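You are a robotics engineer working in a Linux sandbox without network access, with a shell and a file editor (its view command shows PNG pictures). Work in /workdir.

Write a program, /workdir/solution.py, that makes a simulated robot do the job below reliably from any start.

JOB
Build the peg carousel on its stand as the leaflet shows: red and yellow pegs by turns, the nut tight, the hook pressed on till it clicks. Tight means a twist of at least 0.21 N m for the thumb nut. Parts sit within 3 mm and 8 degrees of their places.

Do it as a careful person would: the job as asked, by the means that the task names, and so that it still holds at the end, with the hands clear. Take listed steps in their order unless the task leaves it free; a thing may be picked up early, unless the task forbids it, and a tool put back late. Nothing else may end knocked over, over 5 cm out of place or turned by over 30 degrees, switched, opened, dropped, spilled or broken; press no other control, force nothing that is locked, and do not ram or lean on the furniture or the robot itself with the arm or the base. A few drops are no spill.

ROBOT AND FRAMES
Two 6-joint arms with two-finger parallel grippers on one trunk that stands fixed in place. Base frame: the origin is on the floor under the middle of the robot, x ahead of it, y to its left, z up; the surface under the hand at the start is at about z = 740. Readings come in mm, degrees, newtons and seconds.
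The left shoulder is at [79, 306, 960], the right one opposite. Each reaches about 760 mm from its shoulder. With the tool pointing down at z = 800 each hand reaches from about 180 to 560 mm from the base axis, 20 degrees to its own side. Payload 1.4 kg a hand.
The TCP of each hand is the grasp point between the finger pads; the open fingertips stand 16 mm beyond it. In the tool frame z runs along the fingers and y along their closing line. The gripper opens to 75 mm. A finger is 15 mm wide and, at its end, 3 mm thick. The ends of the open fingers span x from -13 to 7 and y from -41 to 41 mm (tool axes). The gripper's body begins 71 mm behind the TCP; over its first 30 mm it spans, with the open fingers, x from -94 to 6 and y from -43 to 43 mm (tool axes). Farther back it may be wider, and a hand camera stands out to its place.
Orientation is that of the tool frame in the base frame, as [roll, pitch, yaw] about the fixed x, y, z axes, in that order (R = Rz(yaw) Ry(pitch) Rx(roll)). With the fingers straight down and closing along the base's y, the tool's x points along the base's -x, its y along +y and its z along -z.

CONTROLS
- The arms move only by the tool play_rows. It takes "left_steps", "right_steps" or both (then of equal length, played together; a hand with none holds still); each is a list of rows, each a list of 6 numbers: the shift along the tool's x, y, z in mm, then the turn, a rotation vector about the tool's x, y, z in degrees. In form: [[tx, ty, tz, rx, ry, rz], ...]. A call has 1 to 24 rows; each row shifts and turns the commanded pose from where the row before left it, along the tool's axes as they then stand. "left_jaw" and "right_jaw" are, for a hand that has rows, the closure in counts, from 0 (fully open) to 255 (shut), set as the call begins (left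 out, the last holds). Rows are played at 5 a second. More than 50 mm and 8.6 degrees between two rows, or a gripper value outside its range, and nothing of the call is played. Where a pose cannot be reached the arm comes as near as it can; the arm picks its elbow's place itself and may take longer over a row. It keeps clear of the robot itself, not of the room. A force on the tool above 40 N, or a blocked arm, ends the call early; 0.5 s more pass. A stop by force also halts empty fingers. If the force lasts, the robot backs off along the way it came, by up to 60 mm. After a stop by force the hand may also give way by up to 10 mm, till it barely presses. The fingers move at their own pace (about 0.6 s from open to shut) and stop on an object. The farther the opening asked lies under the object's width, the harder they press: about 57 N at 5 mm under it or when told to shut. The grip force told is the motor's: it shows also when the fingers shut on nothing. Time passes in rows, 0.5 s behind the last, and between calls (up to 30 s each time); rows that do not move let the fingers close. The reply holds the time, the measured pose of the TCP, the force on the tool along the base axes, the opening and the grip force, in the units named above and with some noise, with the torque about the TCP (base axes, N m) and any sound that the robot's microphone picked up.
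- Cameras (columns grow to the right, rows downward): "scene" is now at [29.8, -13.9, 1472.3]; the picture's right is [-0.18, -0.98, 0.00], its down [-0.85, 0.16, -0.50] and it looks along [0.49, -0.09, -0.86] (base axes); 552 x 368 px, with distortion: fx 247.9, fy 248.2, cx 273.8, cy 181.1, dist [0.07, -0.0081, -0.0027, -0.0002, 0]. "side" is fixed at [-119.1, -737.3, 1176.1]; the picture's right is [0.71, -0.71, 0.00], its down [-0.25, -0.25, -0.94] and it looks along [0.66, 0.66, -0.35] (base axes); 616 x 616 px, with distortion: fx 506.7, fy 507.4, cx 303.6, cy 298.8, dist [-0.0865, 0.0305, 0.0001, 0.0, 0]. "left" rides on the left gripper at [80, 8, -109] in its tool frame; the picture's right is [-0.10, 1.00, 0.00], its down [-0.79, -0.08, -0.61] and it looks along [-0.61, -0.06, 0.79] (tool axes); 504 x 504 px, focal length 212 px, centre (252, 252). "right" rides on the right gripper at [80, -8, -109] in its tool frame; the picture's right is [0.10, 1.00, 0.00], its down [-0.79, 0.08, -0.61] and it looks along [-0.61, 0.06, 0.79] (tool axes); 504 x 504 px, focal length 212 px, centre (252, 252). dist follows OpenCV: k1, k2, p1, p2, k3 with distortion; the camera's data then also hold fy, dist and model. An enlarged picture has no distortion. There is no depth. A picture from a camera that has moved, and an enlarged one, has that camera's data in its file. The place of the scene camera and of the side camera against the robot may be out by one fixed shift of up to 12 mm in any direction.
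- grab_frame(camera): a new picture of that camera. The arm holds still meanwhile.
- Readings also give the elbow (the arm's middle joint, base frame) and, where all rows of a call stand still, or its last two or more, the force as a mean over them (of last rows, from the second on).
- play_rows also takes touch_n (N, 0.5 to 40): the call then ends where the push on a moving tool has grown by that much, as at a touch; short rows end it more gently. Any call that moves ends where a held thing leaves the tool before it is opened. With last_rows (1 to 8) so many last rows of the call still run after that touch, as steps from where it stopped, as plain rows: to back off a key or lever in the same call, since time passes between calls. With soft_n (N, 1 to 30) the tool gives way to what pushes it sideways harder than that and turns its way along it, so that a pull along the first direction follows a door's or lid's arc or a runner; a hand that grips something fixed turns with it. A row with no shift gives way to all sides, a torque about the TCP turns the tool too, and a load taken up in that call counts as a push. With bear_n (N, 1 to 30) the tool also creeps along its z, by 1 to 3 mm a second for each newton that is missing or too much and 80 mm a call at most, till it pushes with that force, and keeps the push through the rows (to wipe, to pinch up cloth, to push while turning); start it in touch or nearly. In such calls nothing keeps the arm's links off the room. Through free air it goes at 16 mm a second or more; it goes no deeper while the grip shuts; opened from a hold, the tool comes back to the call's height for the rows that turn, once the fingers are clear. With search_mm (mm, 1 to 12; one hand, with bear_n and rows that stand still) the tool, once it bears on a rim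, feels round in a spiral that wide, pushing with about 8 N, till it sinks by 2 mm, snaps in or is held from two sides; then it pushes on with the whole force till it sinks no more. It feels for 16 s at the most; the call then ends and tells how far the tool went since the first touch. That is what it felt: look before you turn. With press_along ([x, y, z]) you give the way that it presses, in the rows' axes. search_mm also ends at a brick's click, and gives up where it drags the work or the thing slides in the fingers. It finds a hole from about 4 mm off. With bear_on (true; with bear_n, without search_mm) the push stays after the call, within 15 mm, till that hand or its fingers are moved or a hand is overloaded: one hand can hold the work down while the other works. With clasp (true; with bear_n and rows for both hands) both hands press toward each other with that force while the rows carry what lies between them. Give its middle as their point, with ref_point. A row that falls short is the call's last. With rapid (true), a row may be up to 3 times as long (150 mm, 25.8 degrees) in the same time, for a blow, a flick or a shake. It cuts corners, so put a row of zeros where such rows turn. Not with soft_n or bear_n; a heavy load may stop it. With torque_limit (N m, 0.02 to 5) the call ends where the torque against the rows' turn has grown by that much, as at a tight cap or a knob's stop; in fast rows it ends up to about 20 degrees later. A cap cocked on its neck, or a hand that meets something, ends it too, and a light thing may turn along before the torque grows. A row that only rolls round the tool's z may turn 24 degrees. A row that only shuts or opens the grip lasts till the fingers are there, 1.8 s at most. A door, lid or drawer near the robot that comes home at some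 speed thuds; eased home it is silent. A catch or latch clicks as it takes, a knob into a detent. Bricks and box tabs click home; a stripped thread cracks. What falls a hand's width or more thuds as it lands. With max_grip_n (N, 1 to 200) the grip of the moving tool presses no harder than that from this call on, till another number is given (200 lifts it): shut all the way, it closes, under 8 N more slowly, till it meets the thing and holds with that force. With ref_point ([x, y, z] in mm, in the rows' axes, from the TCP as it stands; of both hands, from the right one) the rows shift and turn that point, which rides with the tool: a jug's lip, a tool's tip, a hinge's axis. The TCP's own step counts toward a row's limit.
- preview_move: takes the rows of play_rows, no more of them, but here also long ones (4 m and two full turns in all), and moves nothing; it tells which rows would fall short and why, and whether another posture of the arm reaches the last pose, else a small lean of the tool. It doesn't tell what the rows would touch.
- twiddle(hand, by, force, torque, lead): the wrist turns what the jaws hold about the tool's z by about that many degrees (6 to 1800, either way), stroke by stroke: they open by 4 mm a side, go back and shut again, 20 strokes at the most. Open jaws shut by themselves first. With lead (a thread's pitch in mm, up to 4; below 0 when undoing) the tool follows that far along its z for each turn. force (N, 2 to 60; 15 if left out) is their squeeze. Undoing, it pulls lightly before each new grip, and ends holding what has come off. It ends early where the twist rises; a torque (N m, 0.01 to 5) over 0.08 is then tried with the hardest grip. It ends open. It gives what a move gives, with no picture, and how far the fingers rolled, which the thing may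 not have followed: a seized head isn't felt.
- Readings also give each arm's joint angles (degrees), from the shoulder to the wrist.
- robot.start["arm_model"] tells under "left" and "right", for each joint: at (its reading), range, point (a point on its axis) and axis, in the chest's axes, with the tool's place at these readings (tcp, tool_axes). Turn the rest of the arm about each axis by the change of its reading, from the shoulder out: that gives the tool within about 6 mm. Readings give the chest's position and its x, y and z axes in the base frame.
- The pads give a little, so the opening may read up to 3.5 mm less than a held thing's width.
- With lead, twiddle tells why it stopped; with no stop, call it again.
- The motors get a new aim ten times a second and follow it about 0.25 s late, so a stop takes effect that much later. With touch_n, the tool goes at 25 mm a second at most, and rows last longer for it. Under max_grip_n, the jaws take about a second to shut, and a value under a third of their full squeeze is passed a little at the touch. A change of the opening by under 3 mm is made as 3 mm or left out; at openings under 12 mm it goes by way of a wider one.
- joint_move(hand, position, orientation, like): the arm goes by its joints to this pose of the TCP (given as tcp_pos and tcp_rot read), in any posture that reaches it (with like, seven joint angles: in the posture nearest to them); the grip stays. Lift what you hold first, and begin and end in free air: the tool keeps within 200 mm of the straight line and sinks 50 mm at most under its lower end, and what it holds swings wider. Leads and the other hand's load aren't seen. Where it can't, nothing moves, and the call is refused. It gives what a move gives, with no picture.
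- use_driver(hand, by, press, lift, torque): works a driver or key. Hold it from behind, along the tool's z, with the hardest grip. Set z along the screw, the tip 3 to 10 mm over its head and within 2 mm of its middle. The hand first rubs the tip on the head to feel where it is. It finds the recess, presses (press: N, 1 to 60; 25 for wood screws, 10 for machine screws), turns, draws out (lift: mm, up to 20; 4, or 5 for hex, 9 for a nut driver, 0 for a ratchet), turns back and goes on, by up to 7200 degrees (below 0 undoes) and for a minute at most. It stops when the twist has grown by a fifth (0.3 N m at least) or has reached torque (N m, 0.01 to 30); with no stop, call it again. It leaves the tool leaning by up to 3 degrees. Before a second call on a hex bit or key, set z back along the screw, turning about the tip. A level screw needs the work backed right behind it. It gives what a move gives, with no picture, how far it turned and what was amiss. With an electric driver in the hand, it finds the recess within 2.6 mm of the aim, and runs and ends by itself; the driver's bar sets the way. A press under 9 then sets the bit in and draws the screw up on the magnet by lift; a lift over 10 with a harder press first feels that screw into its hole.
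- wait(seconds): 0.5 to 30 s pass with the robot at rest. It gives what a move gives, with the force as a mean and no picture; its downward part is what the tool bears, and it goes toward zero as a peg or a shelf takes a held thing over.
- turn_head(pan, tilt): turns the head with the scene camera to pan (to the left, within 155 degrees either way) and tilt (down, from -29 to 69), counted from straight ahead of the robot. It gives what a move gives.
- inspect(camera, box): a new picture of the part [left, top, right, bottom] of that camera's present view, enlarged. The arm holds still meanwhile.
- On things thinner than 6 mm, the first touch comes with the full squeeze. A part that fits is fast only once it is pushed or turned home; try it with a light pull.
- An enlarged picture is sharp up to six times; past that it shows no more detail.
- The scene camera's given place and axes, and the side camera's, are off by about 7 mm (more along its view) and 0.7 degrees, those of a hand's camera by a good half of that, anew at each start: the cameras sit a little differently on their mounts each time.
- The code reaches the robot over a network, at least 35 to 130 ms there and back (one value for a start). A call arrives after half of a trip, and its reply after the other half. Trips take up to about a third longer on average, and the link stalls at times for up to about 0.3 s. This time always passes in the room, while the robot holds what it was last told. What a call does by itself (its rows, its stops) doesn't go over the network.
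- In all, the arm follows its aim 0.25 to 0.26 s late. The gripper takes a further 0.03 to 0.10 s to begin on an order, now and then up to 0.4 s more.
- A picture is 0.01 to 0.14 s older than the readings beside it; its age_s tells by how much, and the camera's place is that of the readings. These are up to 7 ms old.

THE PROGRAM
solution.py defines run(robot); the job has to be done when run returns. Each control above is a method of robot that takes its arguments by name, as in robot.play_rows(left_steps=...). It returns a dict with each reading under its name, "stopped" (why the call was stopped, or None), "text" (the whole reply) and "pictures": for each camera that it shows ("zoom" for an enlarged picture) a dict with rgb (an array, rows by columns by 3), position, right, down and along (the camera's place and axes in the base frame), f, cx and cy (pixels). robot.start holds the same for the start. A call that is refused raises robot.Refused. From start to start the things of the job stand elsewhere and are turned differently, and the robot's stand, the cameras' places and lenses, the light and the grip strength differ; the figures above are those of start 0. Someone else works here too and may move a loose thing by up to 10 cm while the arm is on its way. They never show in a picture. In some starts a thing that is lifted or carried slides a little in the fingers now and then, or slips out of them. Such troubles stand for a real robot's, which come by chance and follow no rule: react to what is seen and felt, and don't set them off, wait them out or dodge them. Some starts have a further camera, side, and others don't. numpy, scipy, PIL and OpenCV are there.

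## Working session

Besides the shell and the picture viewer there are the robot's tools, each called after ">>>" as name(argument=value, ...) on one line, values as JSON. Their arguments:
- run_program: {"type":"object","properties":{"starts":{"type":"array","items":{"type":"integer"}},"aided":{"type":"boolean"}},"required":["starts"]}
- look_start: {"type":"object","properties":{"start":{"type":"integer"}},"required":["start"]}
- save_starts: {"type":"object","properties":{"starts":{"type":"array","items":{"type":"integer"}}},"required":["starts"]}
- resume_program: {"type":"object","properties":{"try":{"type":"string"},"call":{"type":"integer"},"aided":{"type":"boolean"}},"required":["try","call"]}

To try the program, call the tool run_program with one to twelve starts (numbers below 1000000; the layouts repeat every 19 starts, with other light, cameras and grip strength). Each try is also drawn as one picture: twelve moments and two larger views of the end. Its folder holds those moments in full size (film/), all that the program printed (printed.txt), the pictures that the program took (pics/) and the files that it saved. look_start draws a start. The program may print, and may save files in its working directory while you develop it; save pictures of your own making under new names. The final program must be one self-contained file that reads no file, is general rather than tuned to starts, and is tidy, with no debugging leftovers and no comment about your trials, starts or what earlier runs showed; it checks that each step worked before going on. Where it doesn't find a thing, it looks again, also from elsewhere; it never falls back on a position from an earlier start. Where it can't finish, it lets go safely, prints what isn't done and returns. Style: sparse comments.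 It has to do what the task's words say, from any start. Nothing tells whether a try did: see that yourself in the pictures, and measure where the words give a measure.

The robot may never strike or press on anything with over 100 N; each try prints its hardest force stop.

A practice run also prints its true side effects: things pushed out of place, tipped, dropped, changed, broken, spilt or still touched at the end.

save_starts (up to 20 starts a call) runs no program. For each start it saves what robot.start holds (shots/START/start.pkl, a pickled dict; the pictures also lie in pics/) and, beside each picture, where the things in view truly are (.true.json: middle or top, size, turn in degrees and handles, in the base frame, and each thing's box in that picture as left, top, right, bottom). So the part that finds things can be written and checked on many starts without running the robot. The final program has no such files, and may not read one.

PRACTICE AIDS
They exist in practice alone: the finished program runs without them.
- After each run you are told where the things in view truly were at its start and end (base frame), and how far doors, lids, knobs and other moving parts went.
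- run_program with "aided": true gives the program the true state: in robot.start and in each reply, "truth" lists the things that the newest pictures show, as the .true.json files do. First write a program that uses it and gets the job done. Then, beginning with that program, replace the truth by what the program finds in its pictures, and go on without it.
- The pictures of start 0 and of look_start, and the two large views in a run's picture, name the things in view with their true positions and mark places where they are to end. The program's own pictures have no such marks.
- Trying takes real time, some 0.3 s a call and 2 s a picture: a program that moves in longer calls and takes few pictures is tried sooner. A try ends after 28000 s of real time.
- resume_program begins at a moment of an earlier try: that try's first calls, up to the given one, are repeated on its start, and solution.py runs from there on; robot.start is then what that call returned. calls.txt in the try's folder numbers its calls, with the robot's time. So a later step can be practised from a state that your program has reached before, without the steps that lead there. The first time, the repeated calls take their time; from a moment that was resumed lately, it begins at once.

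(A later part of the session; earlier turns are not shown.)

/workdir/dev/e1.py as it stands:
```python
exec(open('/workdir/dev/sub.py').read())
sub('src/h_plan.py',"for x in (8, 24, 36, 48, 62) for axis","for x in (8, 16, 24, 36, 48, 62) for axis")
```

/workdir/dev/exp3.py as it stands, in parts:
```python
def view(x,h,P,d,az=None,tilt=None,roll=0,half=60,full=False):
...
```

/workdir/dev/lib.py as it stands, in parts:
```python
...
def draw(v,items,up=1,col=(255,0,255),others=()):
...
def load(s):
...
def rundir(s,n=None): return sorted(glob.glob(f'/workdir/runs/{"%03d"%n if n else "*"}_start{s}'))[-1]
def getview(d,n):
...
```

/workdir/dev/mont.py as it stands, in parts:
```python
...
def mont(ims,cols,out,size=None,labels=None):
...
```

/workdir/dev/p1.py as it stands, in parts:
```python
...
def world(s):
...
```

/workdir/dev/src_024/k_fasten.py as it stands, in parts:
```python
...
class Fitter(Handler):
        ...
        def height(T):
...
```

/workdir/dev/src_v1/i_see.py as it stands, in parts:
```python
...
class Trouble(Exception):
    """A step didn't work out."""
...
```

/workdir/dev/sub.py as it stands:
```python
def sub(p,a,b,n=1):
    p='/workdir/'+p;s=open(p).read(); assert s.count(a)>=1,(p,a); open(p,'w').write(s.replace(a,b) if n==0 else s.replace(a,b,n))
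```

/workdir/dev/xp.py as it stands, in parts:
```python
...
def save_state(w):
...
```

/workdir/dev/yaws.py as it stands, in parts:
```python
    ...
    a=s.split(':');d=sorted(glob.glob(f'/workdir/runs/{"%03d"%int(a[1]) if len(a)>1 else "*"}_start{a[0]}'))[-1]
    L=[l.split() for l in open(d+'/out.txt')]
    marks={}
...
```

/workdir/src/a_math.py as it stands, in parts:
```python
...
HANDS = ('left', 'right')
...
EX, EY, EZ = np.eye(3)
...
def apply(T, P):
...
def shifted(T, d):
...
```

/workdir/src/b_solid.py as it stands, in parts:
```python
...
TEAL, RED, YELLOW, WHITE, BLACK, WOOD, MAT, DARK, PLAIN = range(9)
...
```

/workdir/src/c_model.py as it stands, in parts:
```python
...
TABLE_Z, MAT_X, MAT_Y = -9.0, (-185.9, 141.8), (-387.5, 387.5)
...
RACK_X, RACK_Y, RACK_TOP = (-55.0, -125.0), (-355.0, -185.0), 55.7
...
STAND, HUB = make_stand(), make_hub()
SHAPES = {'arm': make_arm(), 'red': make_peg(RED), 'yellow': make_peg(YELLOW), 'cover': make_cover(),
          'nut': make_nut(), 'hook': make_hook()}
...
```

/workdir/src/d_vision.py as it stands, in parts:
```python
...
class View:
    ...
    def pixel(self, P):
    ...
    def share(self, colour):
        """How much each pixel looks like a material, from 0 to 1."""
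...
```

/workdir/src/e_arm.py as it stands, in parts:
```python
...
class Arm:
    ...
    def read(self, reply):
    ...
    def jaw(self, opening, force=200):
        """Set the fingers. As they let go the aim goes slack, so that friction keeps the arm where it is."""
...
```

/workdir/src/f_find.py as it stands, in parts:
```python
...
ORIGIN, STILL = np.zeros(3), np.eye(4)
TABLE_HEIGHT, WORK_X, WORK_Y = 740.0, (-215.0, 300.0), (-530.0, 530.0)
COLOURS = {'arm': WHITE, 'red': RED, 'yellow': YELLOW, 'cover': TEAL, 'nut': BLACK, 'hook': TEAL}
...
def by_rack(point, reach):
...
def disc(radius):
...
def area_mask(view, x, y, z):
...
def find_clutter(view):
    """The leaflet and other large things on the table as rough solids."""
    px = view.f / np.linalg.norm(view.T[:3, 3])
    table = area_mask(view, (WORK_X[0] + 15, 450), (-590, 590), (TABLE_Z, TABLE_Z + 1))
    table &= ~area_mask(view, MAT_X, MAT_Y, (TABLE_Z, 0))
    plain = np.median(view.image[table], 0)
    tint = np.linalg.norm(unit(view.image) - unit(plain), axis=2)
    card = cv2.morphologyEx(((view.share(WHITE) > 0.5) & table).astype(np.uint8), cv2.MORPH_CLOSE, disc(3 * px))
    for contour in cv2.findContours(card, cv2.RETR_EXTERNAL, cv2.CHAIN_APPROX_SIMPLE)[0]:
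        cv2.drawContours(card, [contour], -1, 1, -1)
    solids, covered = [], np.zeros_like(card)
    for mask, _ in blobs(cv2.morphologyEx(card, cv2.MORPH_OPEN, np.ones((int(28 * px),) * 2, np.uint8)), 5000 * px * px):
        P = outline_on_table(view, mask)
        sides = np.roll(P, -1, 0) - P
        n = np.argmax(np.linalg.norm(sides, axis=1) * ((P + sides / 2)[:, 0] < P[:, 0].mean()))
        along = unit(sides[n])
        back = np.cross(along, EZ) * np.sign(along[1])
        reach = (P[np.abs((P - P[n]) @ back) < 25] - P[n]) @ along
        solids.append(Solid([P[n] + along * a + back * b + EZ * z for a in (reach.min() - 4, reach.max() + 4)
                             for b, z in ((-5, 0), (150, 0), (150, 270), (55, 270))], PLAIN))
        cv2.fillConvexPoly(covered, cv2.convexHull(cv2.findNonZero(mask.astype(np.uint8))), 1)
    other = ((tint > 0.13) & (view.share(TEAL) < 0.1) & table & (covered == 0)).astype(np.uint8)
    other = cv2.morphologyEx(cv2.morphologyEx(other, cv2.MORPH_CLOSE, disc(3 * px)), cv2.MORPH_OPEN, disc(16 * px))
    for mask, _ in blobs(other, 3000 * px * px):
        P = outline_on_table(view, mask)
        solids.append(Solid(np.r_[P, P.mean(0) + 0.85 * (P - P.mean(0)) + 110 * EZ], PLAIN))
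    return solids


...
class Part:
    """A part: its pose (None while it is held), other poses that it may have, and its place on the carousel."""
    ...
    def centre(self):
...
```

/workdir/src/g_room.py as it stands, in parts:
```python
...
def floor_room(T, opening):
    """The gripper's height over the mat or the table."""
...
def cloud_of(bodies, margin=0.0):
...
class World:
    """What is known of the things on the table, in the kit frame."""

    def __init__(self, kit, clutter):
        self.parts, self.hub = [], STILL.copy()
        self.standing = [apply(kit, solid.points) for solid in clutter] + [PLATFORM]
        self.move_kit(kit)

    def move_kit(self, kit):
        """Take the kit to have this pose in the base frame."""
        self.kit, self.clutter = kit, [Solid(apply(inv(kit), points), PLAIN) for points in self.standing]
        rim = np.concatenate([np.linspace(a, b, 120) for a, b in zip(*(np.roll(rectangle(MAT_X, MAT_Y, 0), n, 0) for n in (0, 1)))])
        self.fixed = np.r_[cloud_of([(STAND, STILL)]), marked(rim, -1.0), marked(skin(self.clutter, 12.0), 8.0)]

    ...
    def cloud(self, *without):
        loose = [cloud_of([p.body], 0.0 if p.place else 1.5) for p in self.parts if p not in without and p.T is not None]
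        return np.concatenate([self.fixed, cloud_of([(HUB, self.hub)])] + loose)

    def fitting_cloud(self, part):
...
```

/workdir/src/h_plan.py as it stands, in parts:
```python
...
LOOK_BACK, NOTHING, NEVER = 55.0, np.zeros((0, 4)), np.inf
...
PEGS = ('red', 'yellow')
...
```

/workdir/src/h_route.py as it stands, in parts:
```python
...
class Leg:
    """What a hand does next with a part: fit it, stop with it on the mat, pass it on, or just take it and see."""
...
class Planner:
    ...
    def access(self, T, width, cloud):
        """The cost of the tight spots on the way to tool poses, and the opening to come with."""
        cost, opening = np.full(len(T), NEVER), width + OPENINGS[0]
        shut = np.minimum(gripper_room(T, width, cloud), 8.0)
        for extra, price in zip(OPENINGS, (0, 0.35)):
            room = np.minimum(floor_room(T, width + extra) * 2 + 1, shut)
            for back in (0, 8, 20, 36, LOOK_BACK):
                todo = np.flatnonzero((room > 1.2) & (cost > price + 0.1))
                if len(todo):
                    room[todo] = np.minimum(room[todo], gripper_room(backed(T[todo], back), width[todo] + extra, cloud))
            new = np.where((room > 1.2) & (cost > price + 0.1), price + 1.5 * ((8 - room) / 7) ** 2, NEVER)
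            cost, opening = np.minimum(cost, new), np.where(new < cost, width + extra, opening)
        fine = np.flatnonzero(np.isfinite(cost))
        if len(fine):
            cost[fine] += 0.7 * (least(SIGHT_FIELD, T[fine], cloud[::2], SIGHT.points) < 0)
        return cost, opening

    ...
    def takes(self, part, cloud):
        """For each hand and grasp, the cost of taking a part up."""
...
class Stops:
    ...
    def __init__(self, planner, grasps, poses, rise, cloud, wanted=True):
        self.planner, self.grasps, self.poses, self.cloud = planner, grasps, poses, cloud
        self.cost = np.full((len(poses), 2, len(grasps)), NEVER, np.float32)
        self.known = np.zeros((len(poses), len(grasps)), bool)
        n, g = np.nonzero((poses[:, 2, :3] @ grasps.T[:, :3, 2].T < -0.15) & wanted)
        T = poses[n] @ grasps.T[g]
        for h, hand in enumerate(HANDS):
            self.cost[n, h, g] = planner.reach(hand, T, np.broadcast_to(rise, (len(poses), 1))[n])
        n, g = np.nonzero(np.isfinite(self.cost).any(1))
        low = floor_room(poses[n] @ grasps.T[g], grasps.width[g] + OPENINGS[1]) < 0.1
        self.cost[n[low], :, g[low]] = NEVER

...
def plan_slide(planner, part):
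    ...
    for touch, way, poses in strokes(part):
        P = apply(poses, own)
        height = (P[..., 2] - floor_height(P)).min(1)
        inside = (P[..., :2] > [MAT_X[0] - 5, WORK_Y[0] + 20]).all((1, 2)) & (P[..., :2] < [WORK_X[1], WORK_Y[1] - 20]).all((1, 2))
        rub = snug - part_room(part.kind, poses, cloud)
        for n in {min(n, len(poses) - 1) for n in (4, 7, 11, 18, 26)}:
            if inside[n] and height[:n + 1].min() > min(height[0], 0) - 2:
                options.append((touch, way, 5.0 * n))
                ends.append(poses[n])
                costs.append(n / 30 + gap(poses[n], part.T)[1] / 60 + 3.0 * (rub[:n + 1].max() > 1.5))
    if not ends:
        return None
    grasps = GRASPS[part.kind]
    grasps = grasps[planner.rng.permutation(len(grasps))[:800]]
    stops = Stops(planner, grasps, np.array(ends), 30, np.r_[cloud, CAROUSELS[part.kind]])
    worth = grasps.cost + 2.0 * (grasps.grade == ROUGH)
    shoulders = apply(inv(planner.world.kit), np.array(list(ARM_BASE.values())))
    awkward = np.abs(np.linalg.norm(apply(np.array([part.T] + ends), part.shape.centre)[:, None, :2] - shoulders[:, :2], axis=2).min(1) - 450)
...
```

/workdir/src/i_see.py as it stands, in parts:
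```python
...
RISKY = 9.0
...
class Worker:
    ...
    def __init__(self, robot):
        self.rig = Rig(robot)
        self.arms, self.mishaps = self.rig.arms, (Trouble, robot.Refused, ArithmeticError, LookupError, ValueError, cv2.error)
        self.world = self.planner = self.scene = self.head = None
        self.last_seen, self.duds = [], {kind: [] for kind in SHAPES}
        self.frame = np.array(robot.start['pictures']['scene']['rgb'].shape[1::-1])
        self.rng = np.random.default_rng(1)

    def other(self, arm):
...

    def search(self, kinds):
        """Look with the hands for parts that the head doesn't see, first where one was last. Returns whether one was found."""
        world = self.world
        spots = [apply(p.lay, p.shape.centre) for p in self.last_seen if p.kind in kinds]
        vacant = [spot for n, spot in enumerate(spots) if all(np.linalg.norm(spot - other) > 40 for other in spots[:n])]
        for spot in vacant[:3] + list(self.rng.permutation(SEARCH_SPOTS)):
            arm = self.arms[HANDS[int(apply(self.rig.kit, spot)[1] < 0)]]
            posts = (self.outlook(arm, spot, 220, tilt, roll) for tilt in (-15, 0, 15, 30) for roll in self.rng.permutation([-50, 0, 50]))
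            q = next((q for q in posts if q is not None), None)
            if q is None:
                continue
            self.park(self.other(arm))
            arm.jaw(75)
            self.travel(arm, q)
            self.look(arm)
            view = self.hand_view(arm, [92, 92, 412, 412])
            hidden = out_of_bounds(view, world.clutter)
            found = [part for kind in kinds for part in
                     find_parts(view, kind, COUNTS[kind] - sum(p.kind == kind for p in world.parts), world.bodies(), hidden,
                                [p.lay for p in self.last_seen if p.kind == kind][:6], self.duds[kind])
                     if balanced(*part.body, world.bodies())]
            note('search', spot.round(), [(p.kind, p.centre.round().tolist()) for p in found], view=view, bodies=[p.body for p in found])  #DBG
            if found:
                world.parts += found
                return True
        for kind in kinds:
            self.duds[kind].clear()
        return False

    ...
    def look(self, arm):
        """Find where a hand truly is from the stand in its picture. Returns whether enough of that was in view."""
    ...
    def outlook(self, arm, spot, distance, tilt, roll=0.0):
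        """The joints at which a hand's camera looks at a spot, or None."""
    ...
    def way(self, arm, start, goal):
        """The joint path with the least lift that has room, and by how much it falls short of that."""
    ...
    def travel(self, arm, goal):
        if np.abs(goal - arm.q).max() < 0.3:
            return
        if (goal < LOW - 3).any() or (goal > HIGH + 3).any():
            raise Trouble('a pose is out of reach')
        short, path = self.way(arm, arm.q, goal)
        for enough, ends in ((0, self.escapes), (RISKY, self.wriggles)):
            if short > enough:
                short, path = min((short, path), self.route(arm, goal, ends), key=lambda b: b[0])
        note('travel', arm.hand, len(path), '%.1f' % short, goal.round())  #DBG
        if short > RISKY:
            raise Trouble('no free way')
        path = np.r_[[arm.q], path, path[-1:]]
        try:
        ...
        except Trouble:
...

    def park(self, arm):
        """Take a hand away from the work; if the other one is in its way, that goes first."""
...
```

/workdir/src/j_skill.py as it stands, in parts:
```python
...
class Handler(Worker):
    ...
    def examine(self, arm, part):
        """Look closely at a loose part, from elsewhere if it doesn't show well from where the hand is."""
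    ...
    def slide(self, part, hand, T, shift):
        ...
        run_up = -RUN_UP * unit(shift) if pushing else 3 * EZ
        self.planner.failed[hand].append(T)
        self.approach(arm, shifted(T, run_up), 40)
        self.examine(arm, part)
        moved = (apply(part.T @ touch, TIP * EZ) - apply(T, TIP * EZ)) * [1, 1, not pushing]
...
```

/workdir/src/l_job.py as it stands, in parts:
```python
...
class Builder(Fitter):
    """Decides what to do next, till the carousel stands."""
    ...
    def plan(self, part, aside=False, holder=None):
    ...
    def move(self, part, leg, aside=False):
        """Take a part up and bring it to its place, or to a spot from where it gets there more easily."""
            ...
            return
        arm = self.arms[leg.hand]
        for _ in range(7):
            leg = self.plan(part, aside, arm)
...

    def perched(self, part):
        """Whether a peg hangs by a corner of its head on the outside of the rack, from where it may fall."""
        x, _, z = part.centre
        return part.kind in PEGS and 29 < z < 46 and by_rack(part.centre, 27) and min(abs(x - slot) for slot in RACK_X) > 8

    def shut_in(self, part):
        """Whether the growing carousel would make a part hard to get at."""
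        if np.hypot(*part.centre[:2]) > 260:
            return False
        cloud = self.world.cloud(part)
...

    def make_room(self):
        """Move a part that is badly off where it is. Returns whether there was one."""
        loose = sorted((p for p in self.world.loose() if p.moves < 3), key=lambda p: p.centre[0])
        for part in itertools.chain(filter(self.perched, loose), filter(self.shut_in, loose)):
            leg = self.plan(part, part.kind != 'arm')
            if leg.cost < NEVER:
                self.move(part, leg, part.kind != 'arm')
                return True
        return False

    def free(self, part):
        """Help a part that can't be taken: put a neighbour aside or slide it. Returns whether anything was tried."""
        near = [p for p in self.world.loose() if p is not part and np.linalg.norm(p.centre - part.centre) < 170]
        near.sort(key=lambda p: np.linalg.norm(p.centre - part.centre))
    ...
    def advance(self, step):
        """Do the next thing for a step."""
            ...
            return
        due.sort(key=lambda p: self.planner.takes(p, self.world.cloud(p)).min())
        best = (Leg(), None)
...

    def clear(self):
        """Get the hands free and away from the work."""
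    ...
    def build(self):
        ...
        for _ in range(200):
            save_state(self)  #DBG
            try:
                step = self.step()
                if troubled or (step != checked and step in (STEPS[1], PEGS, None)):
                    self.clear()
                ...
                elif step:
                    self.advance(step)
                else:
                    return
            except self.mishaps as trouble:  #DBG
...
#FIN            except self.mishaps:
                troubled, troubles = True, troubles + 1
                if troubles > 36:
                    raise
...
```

```bash
cd /workdir; export OMP_NUM_THREADS=1; cat > dev/q15.py <<'EOF'
exec(open('/workdir/dev/lib.py').read())
ims=[];names=[]
for a in sys.argv[1:]:
    s,n=a.split(':');v,b=getview(rundir(s,int(n)),1)
    sol=find_clutter(v)
    im=draw(v,[])
    for x in sol:
        cv2.polylines(im,[cv2.convexHull(np.int32(v.pixel(x.points)))],True,(0,0,255),2)
    sh=cv2.cvtColor((v.share(WHITE)*255).astype(np.uint8),cv2.COLOR_GRAY2BGR)
    print(a,[(x.low.round().tolist(),x.high.round().tolist()) for x in sol])
    ims+=[im,sh];names+=[a,'']
mont(ims,2,'/workdir/pics/m.png',800,names)
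EOF
python3 dev/q15.py 59:32; sed -n 1,110p src/d_vision.py
```

```text
59:32 [([191.0, -263.0, -9.0], [400.0, 191.0, 261.0]), ([101.0, 420.0, -9.0], [326.0, 591.0, 101.0])]


# ---------------------------------------------------------------- pictures and edge fitting

def ramp(x, zero, one):
    return np.clip((x - zero) / (one - zero), 0, 1)


def camera_pose(picture):
    u, _, vt = np.linalg.svd(np.c_[picture['right'], picture['down'], picture['along']])
    return pose(u @ vt, picture['position'])


class View:
    """A picture without distortion, with its camera's pose T in the kit frame.

    blind are the bodies that ride with the camera, in its frame, others those of the other hand, and things the rest."""

    def __init__(self, picture, T, gains=(1, 1, 1), blind=(), others=(), things=()):
        self.rgb, self.f, self.T = picture['rgb'], picture['f'], T
        self.blind, self.others, self.things = list(blind), list(others), list(things)
        self.c = np.array([picture['cx'], picture['cy']]) - 0.5
        self.h, self.w = self.rgb.shape[:2]
        self.image = cv2.GaussianBlur(self.rgb.astype(np.float32), (0, 0), 0.7)
        self.balance(gains)

    def balance(self, gains):
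        self.gains, self.maps = np.asarray(gains, np.float32), {}

    def project(self, C):
        return self.f * C[..., :2] / np.maximum(C[..., 2:], 1.0) + self.c

    def pixel(self, P):
        return self.project(apply(inv(self.T), P))

    def inside(self, uv, margin=3):
        return (uv > margin).all(-1) & (uv[..., 0] < self.w - 1 - margin) & (uv[..., 1] < self.h - 1 - margin)

    def ray(self, uv):
        d = (np.asarray(uv, float) - self.c) / self.f
        return np.concatenate([d, np.ones(d.shape[:-1] + (1,))], -1) @ self.T[:3, :3].T

    def on_plane(self, uv, z):
        d = self.ray(uv)
        return self.T[:3, 3] + d * ((z - self.T[2, 3]) / np.minimum(d[..., 2:], -1e-3))

    def mat_colours(self):
        """The colours at a grid of places on the mat that nothing known hides."""
        P = np.array([[x, y, 0] for x in np.linspace(*MAT_X, 42)[2:-2] for y in np.linspace(*MAT_Y, 90)[2:-2]])
        C = apply(inv(self.T), P)
        C = C[(C[:, 2] > 30) & self.inside(self.project(C))]
        C = C[~self.blocked(C)]
        u, v = np.round(self.project(C)).astype(int).T
        colours = self.image[v, u][~masked(self, self.others + self.things)[v, u]]
        return colours[np.ptp(colours * self.gains, axis=1) < 0.27 * colours.max(1)]

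    def blocked(self, C):
        """Which points (camera frame) the things that ride with the camera hide."""
        hidden = np.zeros(len(C), bool)
        for shape, M in self.blind:
            Mi = inv(M)
            hidden |= shape.hides(apply(Mi, C), Mi[:3, 3], 1.5)
        return hidden

    def share(self, colour):
        """How much each pixel looks like a material, from 0 to 1."""
        if 'hsv' not in self.maps:
            clipped = ramp(self.image.min(2, keepdims=True), 215, 250)
            hsv = cv2.cvtColor(self.image * (self.gains + (1 - self.gains) * clipped), cv2.COLOR_RGB2HSV)
            mat = self.mat_colours()
            level = np.percentile(mat.mean(1), 45) if len(mat) > 12 else 115.0
            self.maps['hsv'] = hsv[..., 0], hsv[..., 1], hsv[..., 2], level
        if colour not in self.maps:
            h, s, v, level = self.maps['hsv']
            neutral = ramp(s, 0.24, 0.14)
            self.maps[colour] = {
                TEAL: lambda: ramp(np.abs(h - 182), 38, 26) * ramp(s, 0.2, 0.42),
                RED: lambda: ramp(np.abs(wrap(h)), 17, 11) * ramp(s, 0.3, 0.5),
                YELLOW: lambda: ramp(h, 38, 43) * ramp(h + 50 * s, 65, 72) * ramp(h, 80, 70) * ramp(s, 0.19, 0.26),
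                WOOD: lambda: ramp(h, 14, 22) * ramp(h + 50 * s, 72, 65) * ramp(s + ramp(v, 190, 225) * 0.1, 0.2, 0.3),
                WHITE: lambda: ramp(s - ramp(v, 1.6 * level, 2 * level) * 0.03, 0.135, 0.085)
                * ramp(v, min(1.15 * level, 200), min(1.45 * level, 230)),
                BLACK: lambda: ramp(s, 0.45, 0.3) * (0.75 * ramp(v / level, 0.92, 0.68) + 0.25 * ramp(v / level, 0.5, 0.38)),
                DARK: lambda: ramp(s, 0.45, 0.3) * ramp(v, 1.1 * level, 0.8 * level),
                MAT: lambda: neutral * ramp(v, 1.5 * level, 1.25 * level),
                PLAIN: lambda: np.ones_like(v),
            }[colour]().astype(np.float32)
        return self.maps[colour]

    def shaded(self, colour):
        """This view with a material's test relaxed for faces that the light doesn't reach."""
        share, view = self.share(colour), copy.copy(self)
        _, s, v, _ = self.maps['hsv']
        shade = 0.5 * ramp(s, 0.3, 0.2) * ramp(v, 45, 70) if colour == WHITE else 0.8 * ramp(v, 55, 35)
        view.maps = {**self.maps, colour: np.maximum(share, shade).astype(np.float32)}
        return view


def sample(image, uv):
    uv = uv.astype(np.float32)
    return cv2.remap(image, uv[..., 0], uv[..., 1], cv2.INTER_LINEAR, borderMode=cv2.BORDER_REPLICATE)


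def visible_edges(view, shape, T, others=(), most=500):
    """Indices of the shape's edge points that the view should show, and which of them are on its outline."""
    M = inv(view.T) @ T
    eye = inv(M)[:3, 3]
    ray = unit(eye - shape.P)
    a, b = (ray * shape.n1).sum(1), (ray * shape.n2).sum(1)
    rim = (a * b < 0) | (shape.flat & (shape.colour == MAT))
```

View /workdir/pics/m.png

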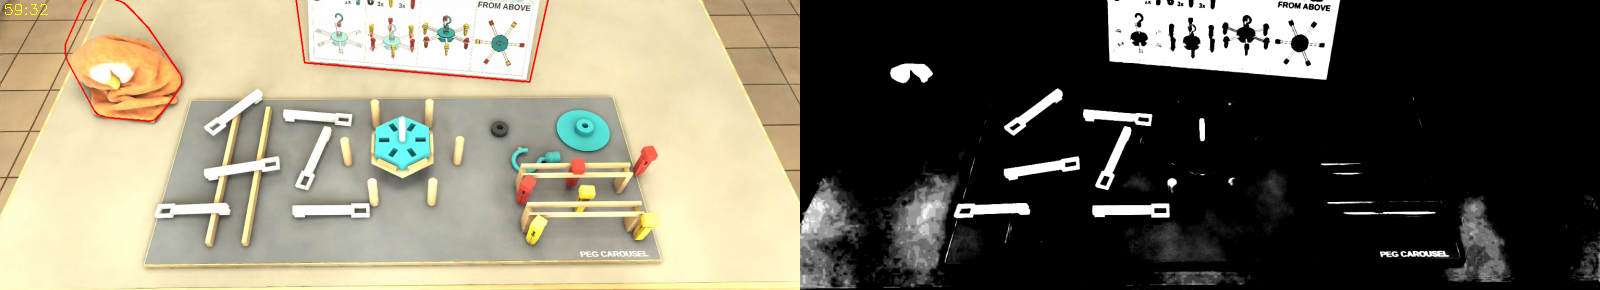

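```bash
cd /workdir; export OMP_NUM_THREADS=1; cat > dev/q16.py <<'EOF'
import pickle,glob,numpy as np
for d in sorted(glob.glob('/workdir/runs/03[012]_start*')):
    f=sorted(glob.glob(d+'/state*'))
    if not f: continue
    st=pickle.load(open(f[0],'rb'))
    print(d[-11:],'L%d'%(int(d.split('start')[1])%19),*['%s..%s'%(p.min(0)[:2].round().astype(int),p.max(0).round().astype(int)) for p in st['clutter']])
EOF
python3 dev/q16.py
```

```text
030_start20 L1 [ 178 -119]..[370 326 261] [100 420]..[327 591 101]
030_start21 L2 [ 191 -261]..[400 186 261] [ 99 420]..[329 591 101]
030_start23 L4 [ 186 -154]..[396 296 261] [100 420]..[324 591 101]
030_start24 L5 [ 190 -204]..[358 235 261] [ 99 421]..[321 592 101]
030_start26 L7 [ 199 -253]..[356 184 261] [100 420]..[323 591 101]
030_start27 L8 [ 171 -166]..[394 284 261] [100 420]..[325 591 101]
030_start28 L9 [ 190 -289]..[389 161 261] [100 420]..[329 591 101]
030_start30 L11 [ 206 -233]..[386 206 261] [100 420]..[324 591 101]
030_start33 L14 [ 187 -132]..[357 311 261] [100 420]..[330 591 101]
030_start34 L15 [ 209 -182]..[379 255 261] [100 420]..[322 591 101]
030_start35 L16 [ 167 -179]..[384 272 261] [100 420]..[329 591 101]
030_start37 L18 [ 169 -252]..[383 204 261] [100 420]..[324 591 101]
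031_start38 L0 [ 187 -323]..[360 116 261] [100 419]..[331 591 101]
031_start41 L3 [ 174 -198]..[340 239 261] [100 420]..[325 591 101]
031_start43 L5 [ 191 -202]..[358 235 261] [ 99 421]..[321 592 101]
031_start44 L6 [ 179 -226]..[375 221 261] [ 99 420]..[320 591 101]
031_start45 L7 [ 199 -253]..[356 182 261] [ 99 420]..[322 591 101]
031_start46 L8 [ 170 -166]..[394 286 261] [100 419]..[328 591 101]
031_start48 L10 [ 192 -313]..[372 130 261] [100 419]..[325 591 101]
031_start50 L12 [ 187 -224]..[351 215 261] [100 420]..[326 591 101]
031_start51 L13 [ 192 -297]..[384 151 261] [100 420]..[323 591 101]
031_start52 L14 [ 185 -132]..[353 308 261] [100 419]..[331 591 101]
031_start55 L17 [ 194 -170]..[353 269 261] [-216  374]..[-28 600 261] [ 96 420]..[316 592 101]
031_start56 L18 [ 168 -252]..[382 202 261] [101 420]..[324 591 101]
032_start58 L1 [ 178 -117]..[370 329 261] [100 419]..[326 591 101]
032_start59 L2 [ 191 -263]..[400 192 261] [-187  257]..[-38 425 261] [101 420]..[326 591 101]
032_start61 L4 [ 185 -155]..[394 293 261] [100 420]..[324 591 101]
032_start65 L8 [ 170 -164]..[394 287 261] [100 419]..[325 591 101]
032_start66 L9 [ 191 -287]..[392 162 261] [ 99 420]..[329 591 101]
032_start68 L11 [ 205 -236]..[385 206 261] [100 420]..[323 591 101]
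032_start69 L12 [ 189 -221]..[353 218 261] [100 420]..[330 591 101]
032_start70 L13 [ 193 -296]..[386 152 261] [100 420]..[323 591 101]
032_start71 L14 [ 189 -127]..[355 312 261] [100 420]..[329 591 101]
032_start72 L15 [ 207 -183]..[376 255 261] [100 420]..[322 592 101]
032_start73 L16 [ 167 -180]..[384 270 261] [100 420]..[327 591 101]
032_start74 L17 [ 196 -169]..[355 265 261] [ 98 420]..[320 592 101]
```

```bash
cd /workdir; export OMP_NUM_THREADS=1; cat > dev/q17.py <<'EOF'
exec(open('/workdir/dev/lib.py').read())
import re,ast
for d in sorted(glob.glob('/workdir/runs/03[012]_start*'),key=lambda d:int(d.split('start')[1])%19):
    s=int(d.split('start')[1]);L=s%19
    S=[(l.split()[1],ast.literal_eval(l[l.index('[('):l.rindex(')]')+2])) for l in open(d+'/out.txt') if ' survey [(' in l]
    for kind,c,_ in S[0][1]:
        c=np.array(c);e=min(c[0]-MAT_X[0],MAT_X[1]-c[0],c[1]-MAT_Y[0],MAT_Y[1]-c[1])
        if -25<e<10 and kind!='cover':
            tr=[]
            for t,ps in S[1:]:
                n=min((np.array(p[1]) for p in ps if p[0]==kind),key=lambda p:np.linalg.norm(p-c),default=None)
                if n is None or np.linalg.norm(n-c)>45: break
                tr.append((t,(n-c).astype(int).tolist()))
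            print('L',L,s,kind,c,'edge %.0f'%e,tr[:1],tr[-1:])
EOF
python3 dev/q17.py
```

```text
L 0 38 yellow [-127. -381.   32.] edge 6 [('948s', [0, 0, 0])] [('1487s', [0, 0, -1])]
L 0 38 arm [143. 294.   9.] edge -1 [] []
L 2 21 red [ -22. -394.   24.] edge -6 [('594s', [0, 0, 0])] [('1143s', [0, 0, -1])]
L 2 59 red [ -28. -389.   32.] edge -2 [('507s', [0, 0, 0])] [('2094s', [3, -2, -4])]
L 3 41 arm [160. 320.   5.] edge -18 [] []
L 4 61 yellow [-140. -383.   32.] edge 4 [('826s', [0, 0, 0])] [('1368s', [0, 0, 0])]
L 4 23 yellow [-140. -383.   32.] edge 4 [('628s', [0, 0, 0])] [('1709s', [1, 0, -1])]
L 5 24 yellow [-180. -263.   32.] edge 6 [('545s', [0, 0, 0])] [('1811s', [0, 0, -2])]
L 5 24 arm [147. 347.   5.] edge -5 [('545s', [22, -17, 1])] [('545s', [22, -17, 1])]
L 5 43 yellow [-180. -263.   32.] edge 6 [('619s', [0, 0, 0])] [('1113s', [0, 0, 0])]
L 5 43 arm [146. 346.   5.] edge -4 [] []
L 6 44 arm [160. 347.   7.] edge -18 [] []
L 7 26 arm [137. 359.   4.] edge 5 [] []
L 7 45 arm [137. 359.   4.] edge 5 [('230s', [0, 0, 0])] [('230s', [0, 0, 0])]
L 8 46 red [ -87. -378.   32.] edge 10 [('543s', [0, 0, 0])] [('1494s', [0, 0, -1])]
L 8 46 arm [-77. 378.   6.] edge 10 [] []
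L 8 65 red [ -86. -379.   32.] edge 8 [('901s', [0, 0, 0])] [('1426s', [0, 0, 0])]
L 8 65 arm [-79. 380.   6.] edge 8 [] []
L 8 27 red [ -87. -378.   32.] edge 10 [('524s', [0, 0, 0])] [('1901s', [-1, 1, -1])]
L 9 66 yellow [-182. -286.   32.] edge 4 [('974s', [0, 0, 0])] [('1520s', [0, 0, 0])]
L 9 66 arm [147. 291.   4.] edge -5 [] []
L 9 28 yellow [-182. -286.   32.] edge 4 [('360s', [0, 0, 0])] [('1566s', [0, 0, 0])]
L 9 28 arm [147. 291.   4.] edge -5 [] []
L 10 48 arm [153. 240.   8.] edge -11 [] []
L 12 50 arm [159. 284.   4.] edge -17 [] []
L 12 69 arm [159. 284.   4.] edge -17 [('144s', [0, 0, -1])] [('144s', [0, 0, -1])]
L 13 70 yellow [-177. -284.   32.] edge 9 [('266s', [0, 0, 0])] [('1449s', [0, 0, 0])]
L 13 70 arm [133. 184.   7.] edge 9 [('266s', [0, 0, -1])] [('406s', [0, 0, -1])]
L 13 51 yellow [-177. -284.   32.] edge 9 [('615s', [0, 0, 0])] [('1133s', [0, 0, 0])]
L 13 51 arm [132. 184.   7.] edge 10 [] []
L 14 52 yellow [-184. -272.    8.] edge 2 [] []
L 14 52 arm [149. 223.   9.] edge -7 [] []
L 14 71 yellow [-184. -272.    9.] edge 2 [('242s', [-1, 0, 0])] [('990s', [-20, 17, -2])]
L 14 71 arm [149. 223.   9.] edge -7 [('242s', [1, 1, 0])] [('990s', [18, 1, -9])]
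L 14 33 yellow [-184. -272.    9.] edge 2 [('691s', [-4, 4, -1])] [('691s', [-4, 4, -1])]
L 14 33 arm [149. 224.   9.] edge -7 [('691s', [3, 0, 0])] [('691s', [3, 0, 0])]
L 18 56 red [ -70. -388.   32.] edge -0 [('335s', [0, -1, 0])] [('1233s', [0, -1, -1])]
L 18 37 red [ -70. -388.   32.] edge -0 [('670s', [0, 0, 0])] [('2178s', [3, -4, -6])]
```

```bash
cd /workdir; export OMP_NUM_THREADS=1; cat > /tmp/e4.py <<'EOF'
exec(open('/workdir/dev/sub.py').read())
# clutter
sub('src/f_find.py','740.0, (-215.0, 300.0)','740.0, (-245.0, 300.0)')
sub('src/f_find.py','(WORK_X[0] + 15, 450), (-590, 590)','(MAT_X[0] - 14, 450), (-590, 590)')
sub('src/f_find.py','''    card = cv2.morphologyEx(((view.share(WHITE) > 0.5) & table).astype(np.uint8), cv2.MORPH_CLOSE, disc(3 * px))
''','''    card = (view.share(WHITE) > 0.5) & area_mask(view, (MAT_X[1] + 5, 450), (-590, 590), (TABLE_Z, TABLE_Z + 1))
    card &= view.maps['hsv'][1] < max(0.65 * np.median(view.maps['hsv'][1][table]), 0.06)
    card = cv2.morphologyEx(card.astype(np.uint8), cv2.MORPH_CLOSE, disc(3 * px))
''')
# slack
sub('src/g_room.py','''    """What is known of the things on the table, in the kit frame."""

    def __init__(self, kit, clutter):
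        self.parts, self.hub = [], STILL.copy()
''','''    """What is known of the things on the table, in the kit frame. slack is how much less room than usual will do."""

    def __init__(self, kit, clutter):
        self.parts, self.hub, self.slack = [], STILL.copy(), 0
''')
sub('src/g_room.py','''cloud_of([(HUB, self.hub)])] + loose)
''','''cloud_of([(HUB, self.hub)])] + loose) - [0, 0, 0, self.slack]
''')
sub('src/h_route.py','''np.minimum(floor_room(T, width + extra) * 2 + 1, shut)''','''np.minimum((floor_room(T, width + extra) + self.world.slack) * 2 + 1, shut)''')
sub('src/h_route.py','''OPENINGS[1]) < 0.1
''','''OPENINGS[1]) < 0.1 - planner.world.slack
''')
sub('src/h_route.py','''                ends.append(poses[n])
''','''                ends.append(shifted(poses[n], -max(height[n] - height[0], 0) * EZ))
''')
sub('src/j_skill.py','''        self.planner.failed[hand].append(T)
        self.approach''','''        self.planner.failed[hand].append(T)
        part.moves += 1
        self.approach''')
sub('src/i_see.py','''        self.last_seen, self.duds = [], {kind: [] for kind in SHAPES}
''','''        self.last_seen, self.duds, self.streak = [], {kind: [] for kind in SHAPES}, 0
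''')
sub('src/i_see.py','''        if short > RISKY:
            raise''','''        if short > RISKY + 2 * np.clip(self.streak - 1, 0, 8):
            raise''')
sub('src/i_see.py','''            arm = self.arms[HANDS[int(apply(self.rig.kit, spot)[1] < 0)]]
            posts = (self.outlook(arm, spot, 220, tilt, roll) for tilt in (-15, 0, 15, 30) for roll in self.rng.permutation([-50, 0, 50]))
            q = next((q for q in posts if q is not None), None)
            if q is None:
                continue
            self.park(self.other(arm))
            arm.jaw(75)
            self.travel(arm, q)
            self.look(arm)
''','''            arm = self.peek(spot)
            if not arm:
                continue
''')
sub('src/i_see.py','''    def search(self, kinds):''','''    def peek(self, spot):
        """Bring a hand to where it looks at a spot. Returns that hand, or None."""
        arm = self.arms[HANDS[int(apply(self.rig.kit, spot)[1] < 0)]]
        for tilt, roll in itertools.product((-15, 0, 15, 30), self.rng.permutation([-50, 0, 50])):
            q = self.outlook(arm, spot, 220, tilt, roll)
            if q is not None:
                self.park(self.other(arm))
                arm.jaw(75)
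                self.travel(arm, q)
                self.look(arm)
                return arm
        return None

    def search(self, kinds):''')
s=open('src/l_job.py').read()
a=s.index('    def perched(self');b=s.index('    def shut_in(')
s=s[:a]+'''    def perched(self, part):
        """Whether a part may fall: a peg that hangs by a corner of its head on the rack, or what teeters on the mat's rim."""
        x, y, z = part.centre
        if part.kind in PEGS and 29 < z < 46 and by_rack(part.centre, 27):
            return min(abs(x - slot) for slot in RACK_X) > 8
        inside = min(x - MAT_X[0], MAT_X[1] - x, MAT_Y[1] - abs(y))
        return part.kind != 'cover' and inside < 4 and z < 20 and apply(part.T, part.shape.corners)[:, 2].min() > TABLE_Z / 2

'''+s[b:]
a=s.index('    def make_room(self');b=s.index('    def free(')
s=s[:a]+'''    def make_room(self):
        """Move a part that is badly off where it is. Returns whether there was one."""
        loose = sorted((p for p in self.world.loose() if p.moves < 3), key=lambda p: p.centre[0])
        for test, slack in ((self.perched, 0), (self.perched, 1), (self.perched, 2), (self.shut_in, 0)):
            self.world.slack = slack
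            for part in filter(test, loose):
                leg = self.plan(part, part.kind != 'arm')
                if leg.cost < NEVER:
                    self.move(part, leg, part.kind != 'arm')
                    return True
        return False

'''+s[b:]
a=s.index('        due.sort(key=');b=s.index('    def clear(')
s=s[:a]+'''        for slack in range(min(min(p.moves for p in due) // 4, 2), 4):
            self.world.slack = slack
            if self.move_easiest(due) or any(self.free(part) for part in due):
                return
        self.world.slack = 0
        for part in due:
            arm = self.peek(part.centre)
            if arm:
                self.examine(arm, part)
        raise Trouble(f'a {due[0].kind} is out of reach')

    def move_easiest(self, parts):
        """Move one of some parts toward its place. Returns whether there was a way."""
        best = (Leg(), None)
        for part in sorted(parts, key=lambda p: self.planner.takes(p, self.world.cloud(p)).min()):
            best = min(best, (self.plan(part), part), key=lambda b: b[0].cost)
            if best[0].cost < 3.5:
                break
        if best[1]:
            self.move(best[1], best[0])
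        return bool(best[1])

'''+s[b:]
open('src/l_job.py','w').write(s)
sub('src/l_job.py','''        arm = self.arms[leg.hand]
        for _ in range(7):''','''        arm, self.world.slack = self.arms[leg.hand], min(part.moves // 4, 2)
        for _ in range(7):''')
sub('src/l_job.py','''            save_state(self)  #DBG
            try:
''','''            save_state(self)  #DBG
            self.world.slack = 0
            try:
''')
sub('src/l_job.py','''                    self.advance(step)
''','''                    self.advance(step)
                    self.streak = 0
''')
sub('src/l_job.py','''                troubled, troubles = True, troubles + 1
                if troubles > 36:''','''                troubled, troubles, self.streak = True, troubles + 1, self.streak + 1
                if troubles > 40 or self.streak > 14:''')
EOF
python3 /tmp/e4.py; sed -n '/def advance/,/def clear/p' src/l_job.py | head -40; cat > dev/q18.py <<'EOF'
exec(open('/workdir/dev/lib.py').read())
for d in sorted(glob.glob('/workdir/runs/03[012]_start*')):
    v,b=getview(d,1);sol=find_clutter(v);st=pickle.load(open(sorted(glob.glob(d+'/state*'))[0],'rb'))
    old=st['clutter'][0]
    per=[(k,apply(T,sh.centre).round().astype(int).tolist()) for sh,T in b for k in SHAPES if SHAPES[k] is sh and Builder.perched(None,Part(k,T))]
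    print(d[-11:],'L%d'%(int(d.split('start')[1])%19),len(sol),'%.0f'%np.abs(sol[0].points-old).max(),per)
EOF
python3 dev/q18.py
```

```text
    def advance(self, step):
        """Do the next thing for a step."""
        if not self.open_places(step):
            part = next(p for p in self.world.parts if p.kind in step and p.place)
            if part.kind == 'nut':
                return self.tighten(part)
            part.place = None
        if step == STEPS[0] and self.make_room():
            return
        due = [p for p in self.world.loose() if p.kind in step and self.open_places([p.kind])]
        if not due:
            missing = [kind for kind in step if self.open_places([kind])]
            if not self.search(missing):
                raise Trouble(f'a {missing[0]} part is not found')
            return
        for slack in range(min(min(p.moves for p in due) // 4, 2), 4):
            self.world.slack = slack
            if self.move_easiest(due) or any(self.free(part) for part in due):
                return
        self.world.slack = 0
        for part in due:
            arm = self.peek(part.centre)
            if arm:
                self.examine(arm, part)
        raise Trouble(f'a {due[0].kind} is out of reach')

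    def move_easiest(self, parts):
        """Move one of some parts toward its place. Returns whether there was a way."""
        best = (Leg(), None)
        for part in sorted(parts, key=lambda p: self.planner.takes(p, self.world.cloud(p)).min()):
            best = min(best, (self.plan(part), part), key=lambda b: b[0].cost)
            if best[0].cost < 3.5:
                break
        if best[1]:
            self.move(best[1], best[0])
        return bool(best[1])

    def clear(self):
030_start20 L1 2 1 [('yellow', [-150, -275, 32])]
030_start21 L2 2 1 [('yellow', [-147, -359, 32]), ('yellow', [-98, -277, 32])]
030_start23 L4 2 0 [('yellow', [-109, -234, 37])]
030_start24 L5 2 2 [('red', [-81, -338, 32]), ('arm', [147, 347, 5])]
030_start26 L7 2 2 []
030_start27 L8 2 1 []
030_start28 L9 2 1 [('red', [-75, -189, 37])]
030_start30 L11 2 5 []
030_start33 L14 2 5 [('yellow', [-184, -272, 9]), ('yellow', [-100, -206, 32]), ('arm', [149, 224, 9])]
030_start34 L15 2 7 [('yellow', [-145, -176, 32])]
030_start35 L16 2 1 [('yellow', [-103, -231, 32])]
030_start37 L18 2 0 [('red', [-76, -273, 32]), ('yellow', [-151, -346, 32])]
031_start38 L0 2 0 [('red', [-75, -189, 37]), ('yellow', [-145, -314, 37])]
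031_start41 L3 2 2 [('yellow', [-142, -191, 37]), ('arm', [160, 320, 5])]
031_start43 L5 2 6 [('red', [-81, -338, 32]), ('arm', [146, 346, 5])]
031_start44 L6 2 1 []
031_start45 L7 2 1 []
031_start46 L8 2 0 [('red', [-34, -268, 32])]
031_start48 L10 2 1 []
031_start50 L12 2 4 [('red', [-35, -363, 32]), ('red', [-100, -267, 32])]
031_start51 L13 2 1 [('red', [-31, -255, 32]), ('yellow', [-81, -315, 32]), ('yellow', [-144, -174, 32])]
031_start52 L14 2 4 [('yellow', [-100, -206, 32]), ('arm', [149, 223, 9])]
031_start55 L17 2 7 [('yellow', [-145, -360, 32]), ('yellow', [-151, -182, 32])]
031_start56 L18 2 1 [('red', [-76, -273, 32]), ('yellow', [-151, -346, 32])]
032_start58 L1 2 2 [('yellow', [-150, -275, 32])]
032_start59 L2 2 1 [('red', [-82, -190, 32]), ('yellow', [-147, -359, 32])]
032_start61 L4 2 1 [('yellow', [-108, -234, 37])]
032_start65 L8 2 2 [('red', [-41, -267, 36])]
032_start66 L9 2 0 [('red', [-77, -188, 41])]
032_start68 L11 2 1 []
032_start69 L12 2 0 [('red', [-33, -364, 32]), ('red', [-100, -267, 32])]
032_start70 L13 2 3 [('red', [-29, -256, 32]), ('yellow', [-144, -174, 32]), ('yellow', [-81, -315, 32])]
032_start71 L14 2 3 [('yellow', [-99, -207, 32]), ('arm', [149, 223, 9])]
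032_start72 L15 2 2 [('yellow', [-145, -176, 32])]
032_start73 L16 2 1 [('yellow', [-102, -231, 32])]
032_start74 L17 2 9 [('yellow', [-144, -356, 36]), ('yellow', [-148, -181, 32])]
```

```bash
cd /workdir; ls; ls src dev; wc -l src/*; ls runs | tail -20
```

```text
__pycache__
dev
pics
runs
sheet.py
shots
solution.py
src
start0
dev:
b_solid_old.py
bp.py
c.py
c2.py
ctx.sh
e1.py
e2.py
e_body.py
e_ik.py
ends.py
exp1.py
exp10.py
exp11.py
exp12.py
exp2.py
exp3.py
exp4.py
exp5.py
exp6.py
exp7.py
exp8.py
exp9.py
f1.py
f2.py
final.sh
full.py
g1.pkl
g1.py
g2.py
g3.py
g4.py
g5.py
g6.py
geo.py
k0.py
l5.py
lib.py
loc_006_start0.pkl
loc_006_start1.pkl
loc_006_start4.pkl
mk.sh
mont.py
p1.py
p2.py
p3.py
p4.py
p5.py
p6.py
plot.py
q1.py
q10.py
q11.py
q12.py
q13.py
q14.py
q15.py
q16.py
q17.py
q18.py
q2.py
q3.py
q4.py
q5.py
q6.py
q7.py
q8.py
q9.py
r1.py
r1_0.pkl
r1_1.pkl
r2.py
r3.py
r4.py
r5.py
r5_0.pkl
r5_1.pkl
r6.py
r7.py
rt.py
s1.py
s2.py
s3.py
s4.py
s5.py
src_022
src_024
src_026
src_029
src_030
src_031
src_031b
src_032
src_v1
sub.py
t1.py
t2.py
t3.py
t4.py
t5.py
t6.py
t7.py
tr.py
v.py
v2.py
worlds.pkl
x_search.py
x_sync.py
xp.py
yaws.py

src:
a_math.py
b_solid.py
c_model.py
d_vision.py
e_arm.py
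f_find.py
g_room.py
h_plan.py
h_route.py
i_see.py
j_skill.py
k_fasten.py
l_job.py
m_run.py
   178 src/a_math.py
   127 src/b_solid.py
    89 src/c_model.py
   300 src/d_vision.py
   203 src/e_arm.py
   340 src/f_find.py
   148 src/g_room.py
   130 src/h_plan.py
   420 src/h_route.py
   511 src/i_see.py
   320 src/j_skill.py
   223 src/k_fasten.py
   199 src/l_job.py
    11 src/m_run.py
  3199 total
031_start45
031_start46
031_start48
031_start50
031_start51
031_start52
031_start55
031_start56
032_start58
032_start59
032_start61
032_start65
032_start66
032_start68
032_start69
032_start70
032_start71
032_start72
032_start73
032_start74
```

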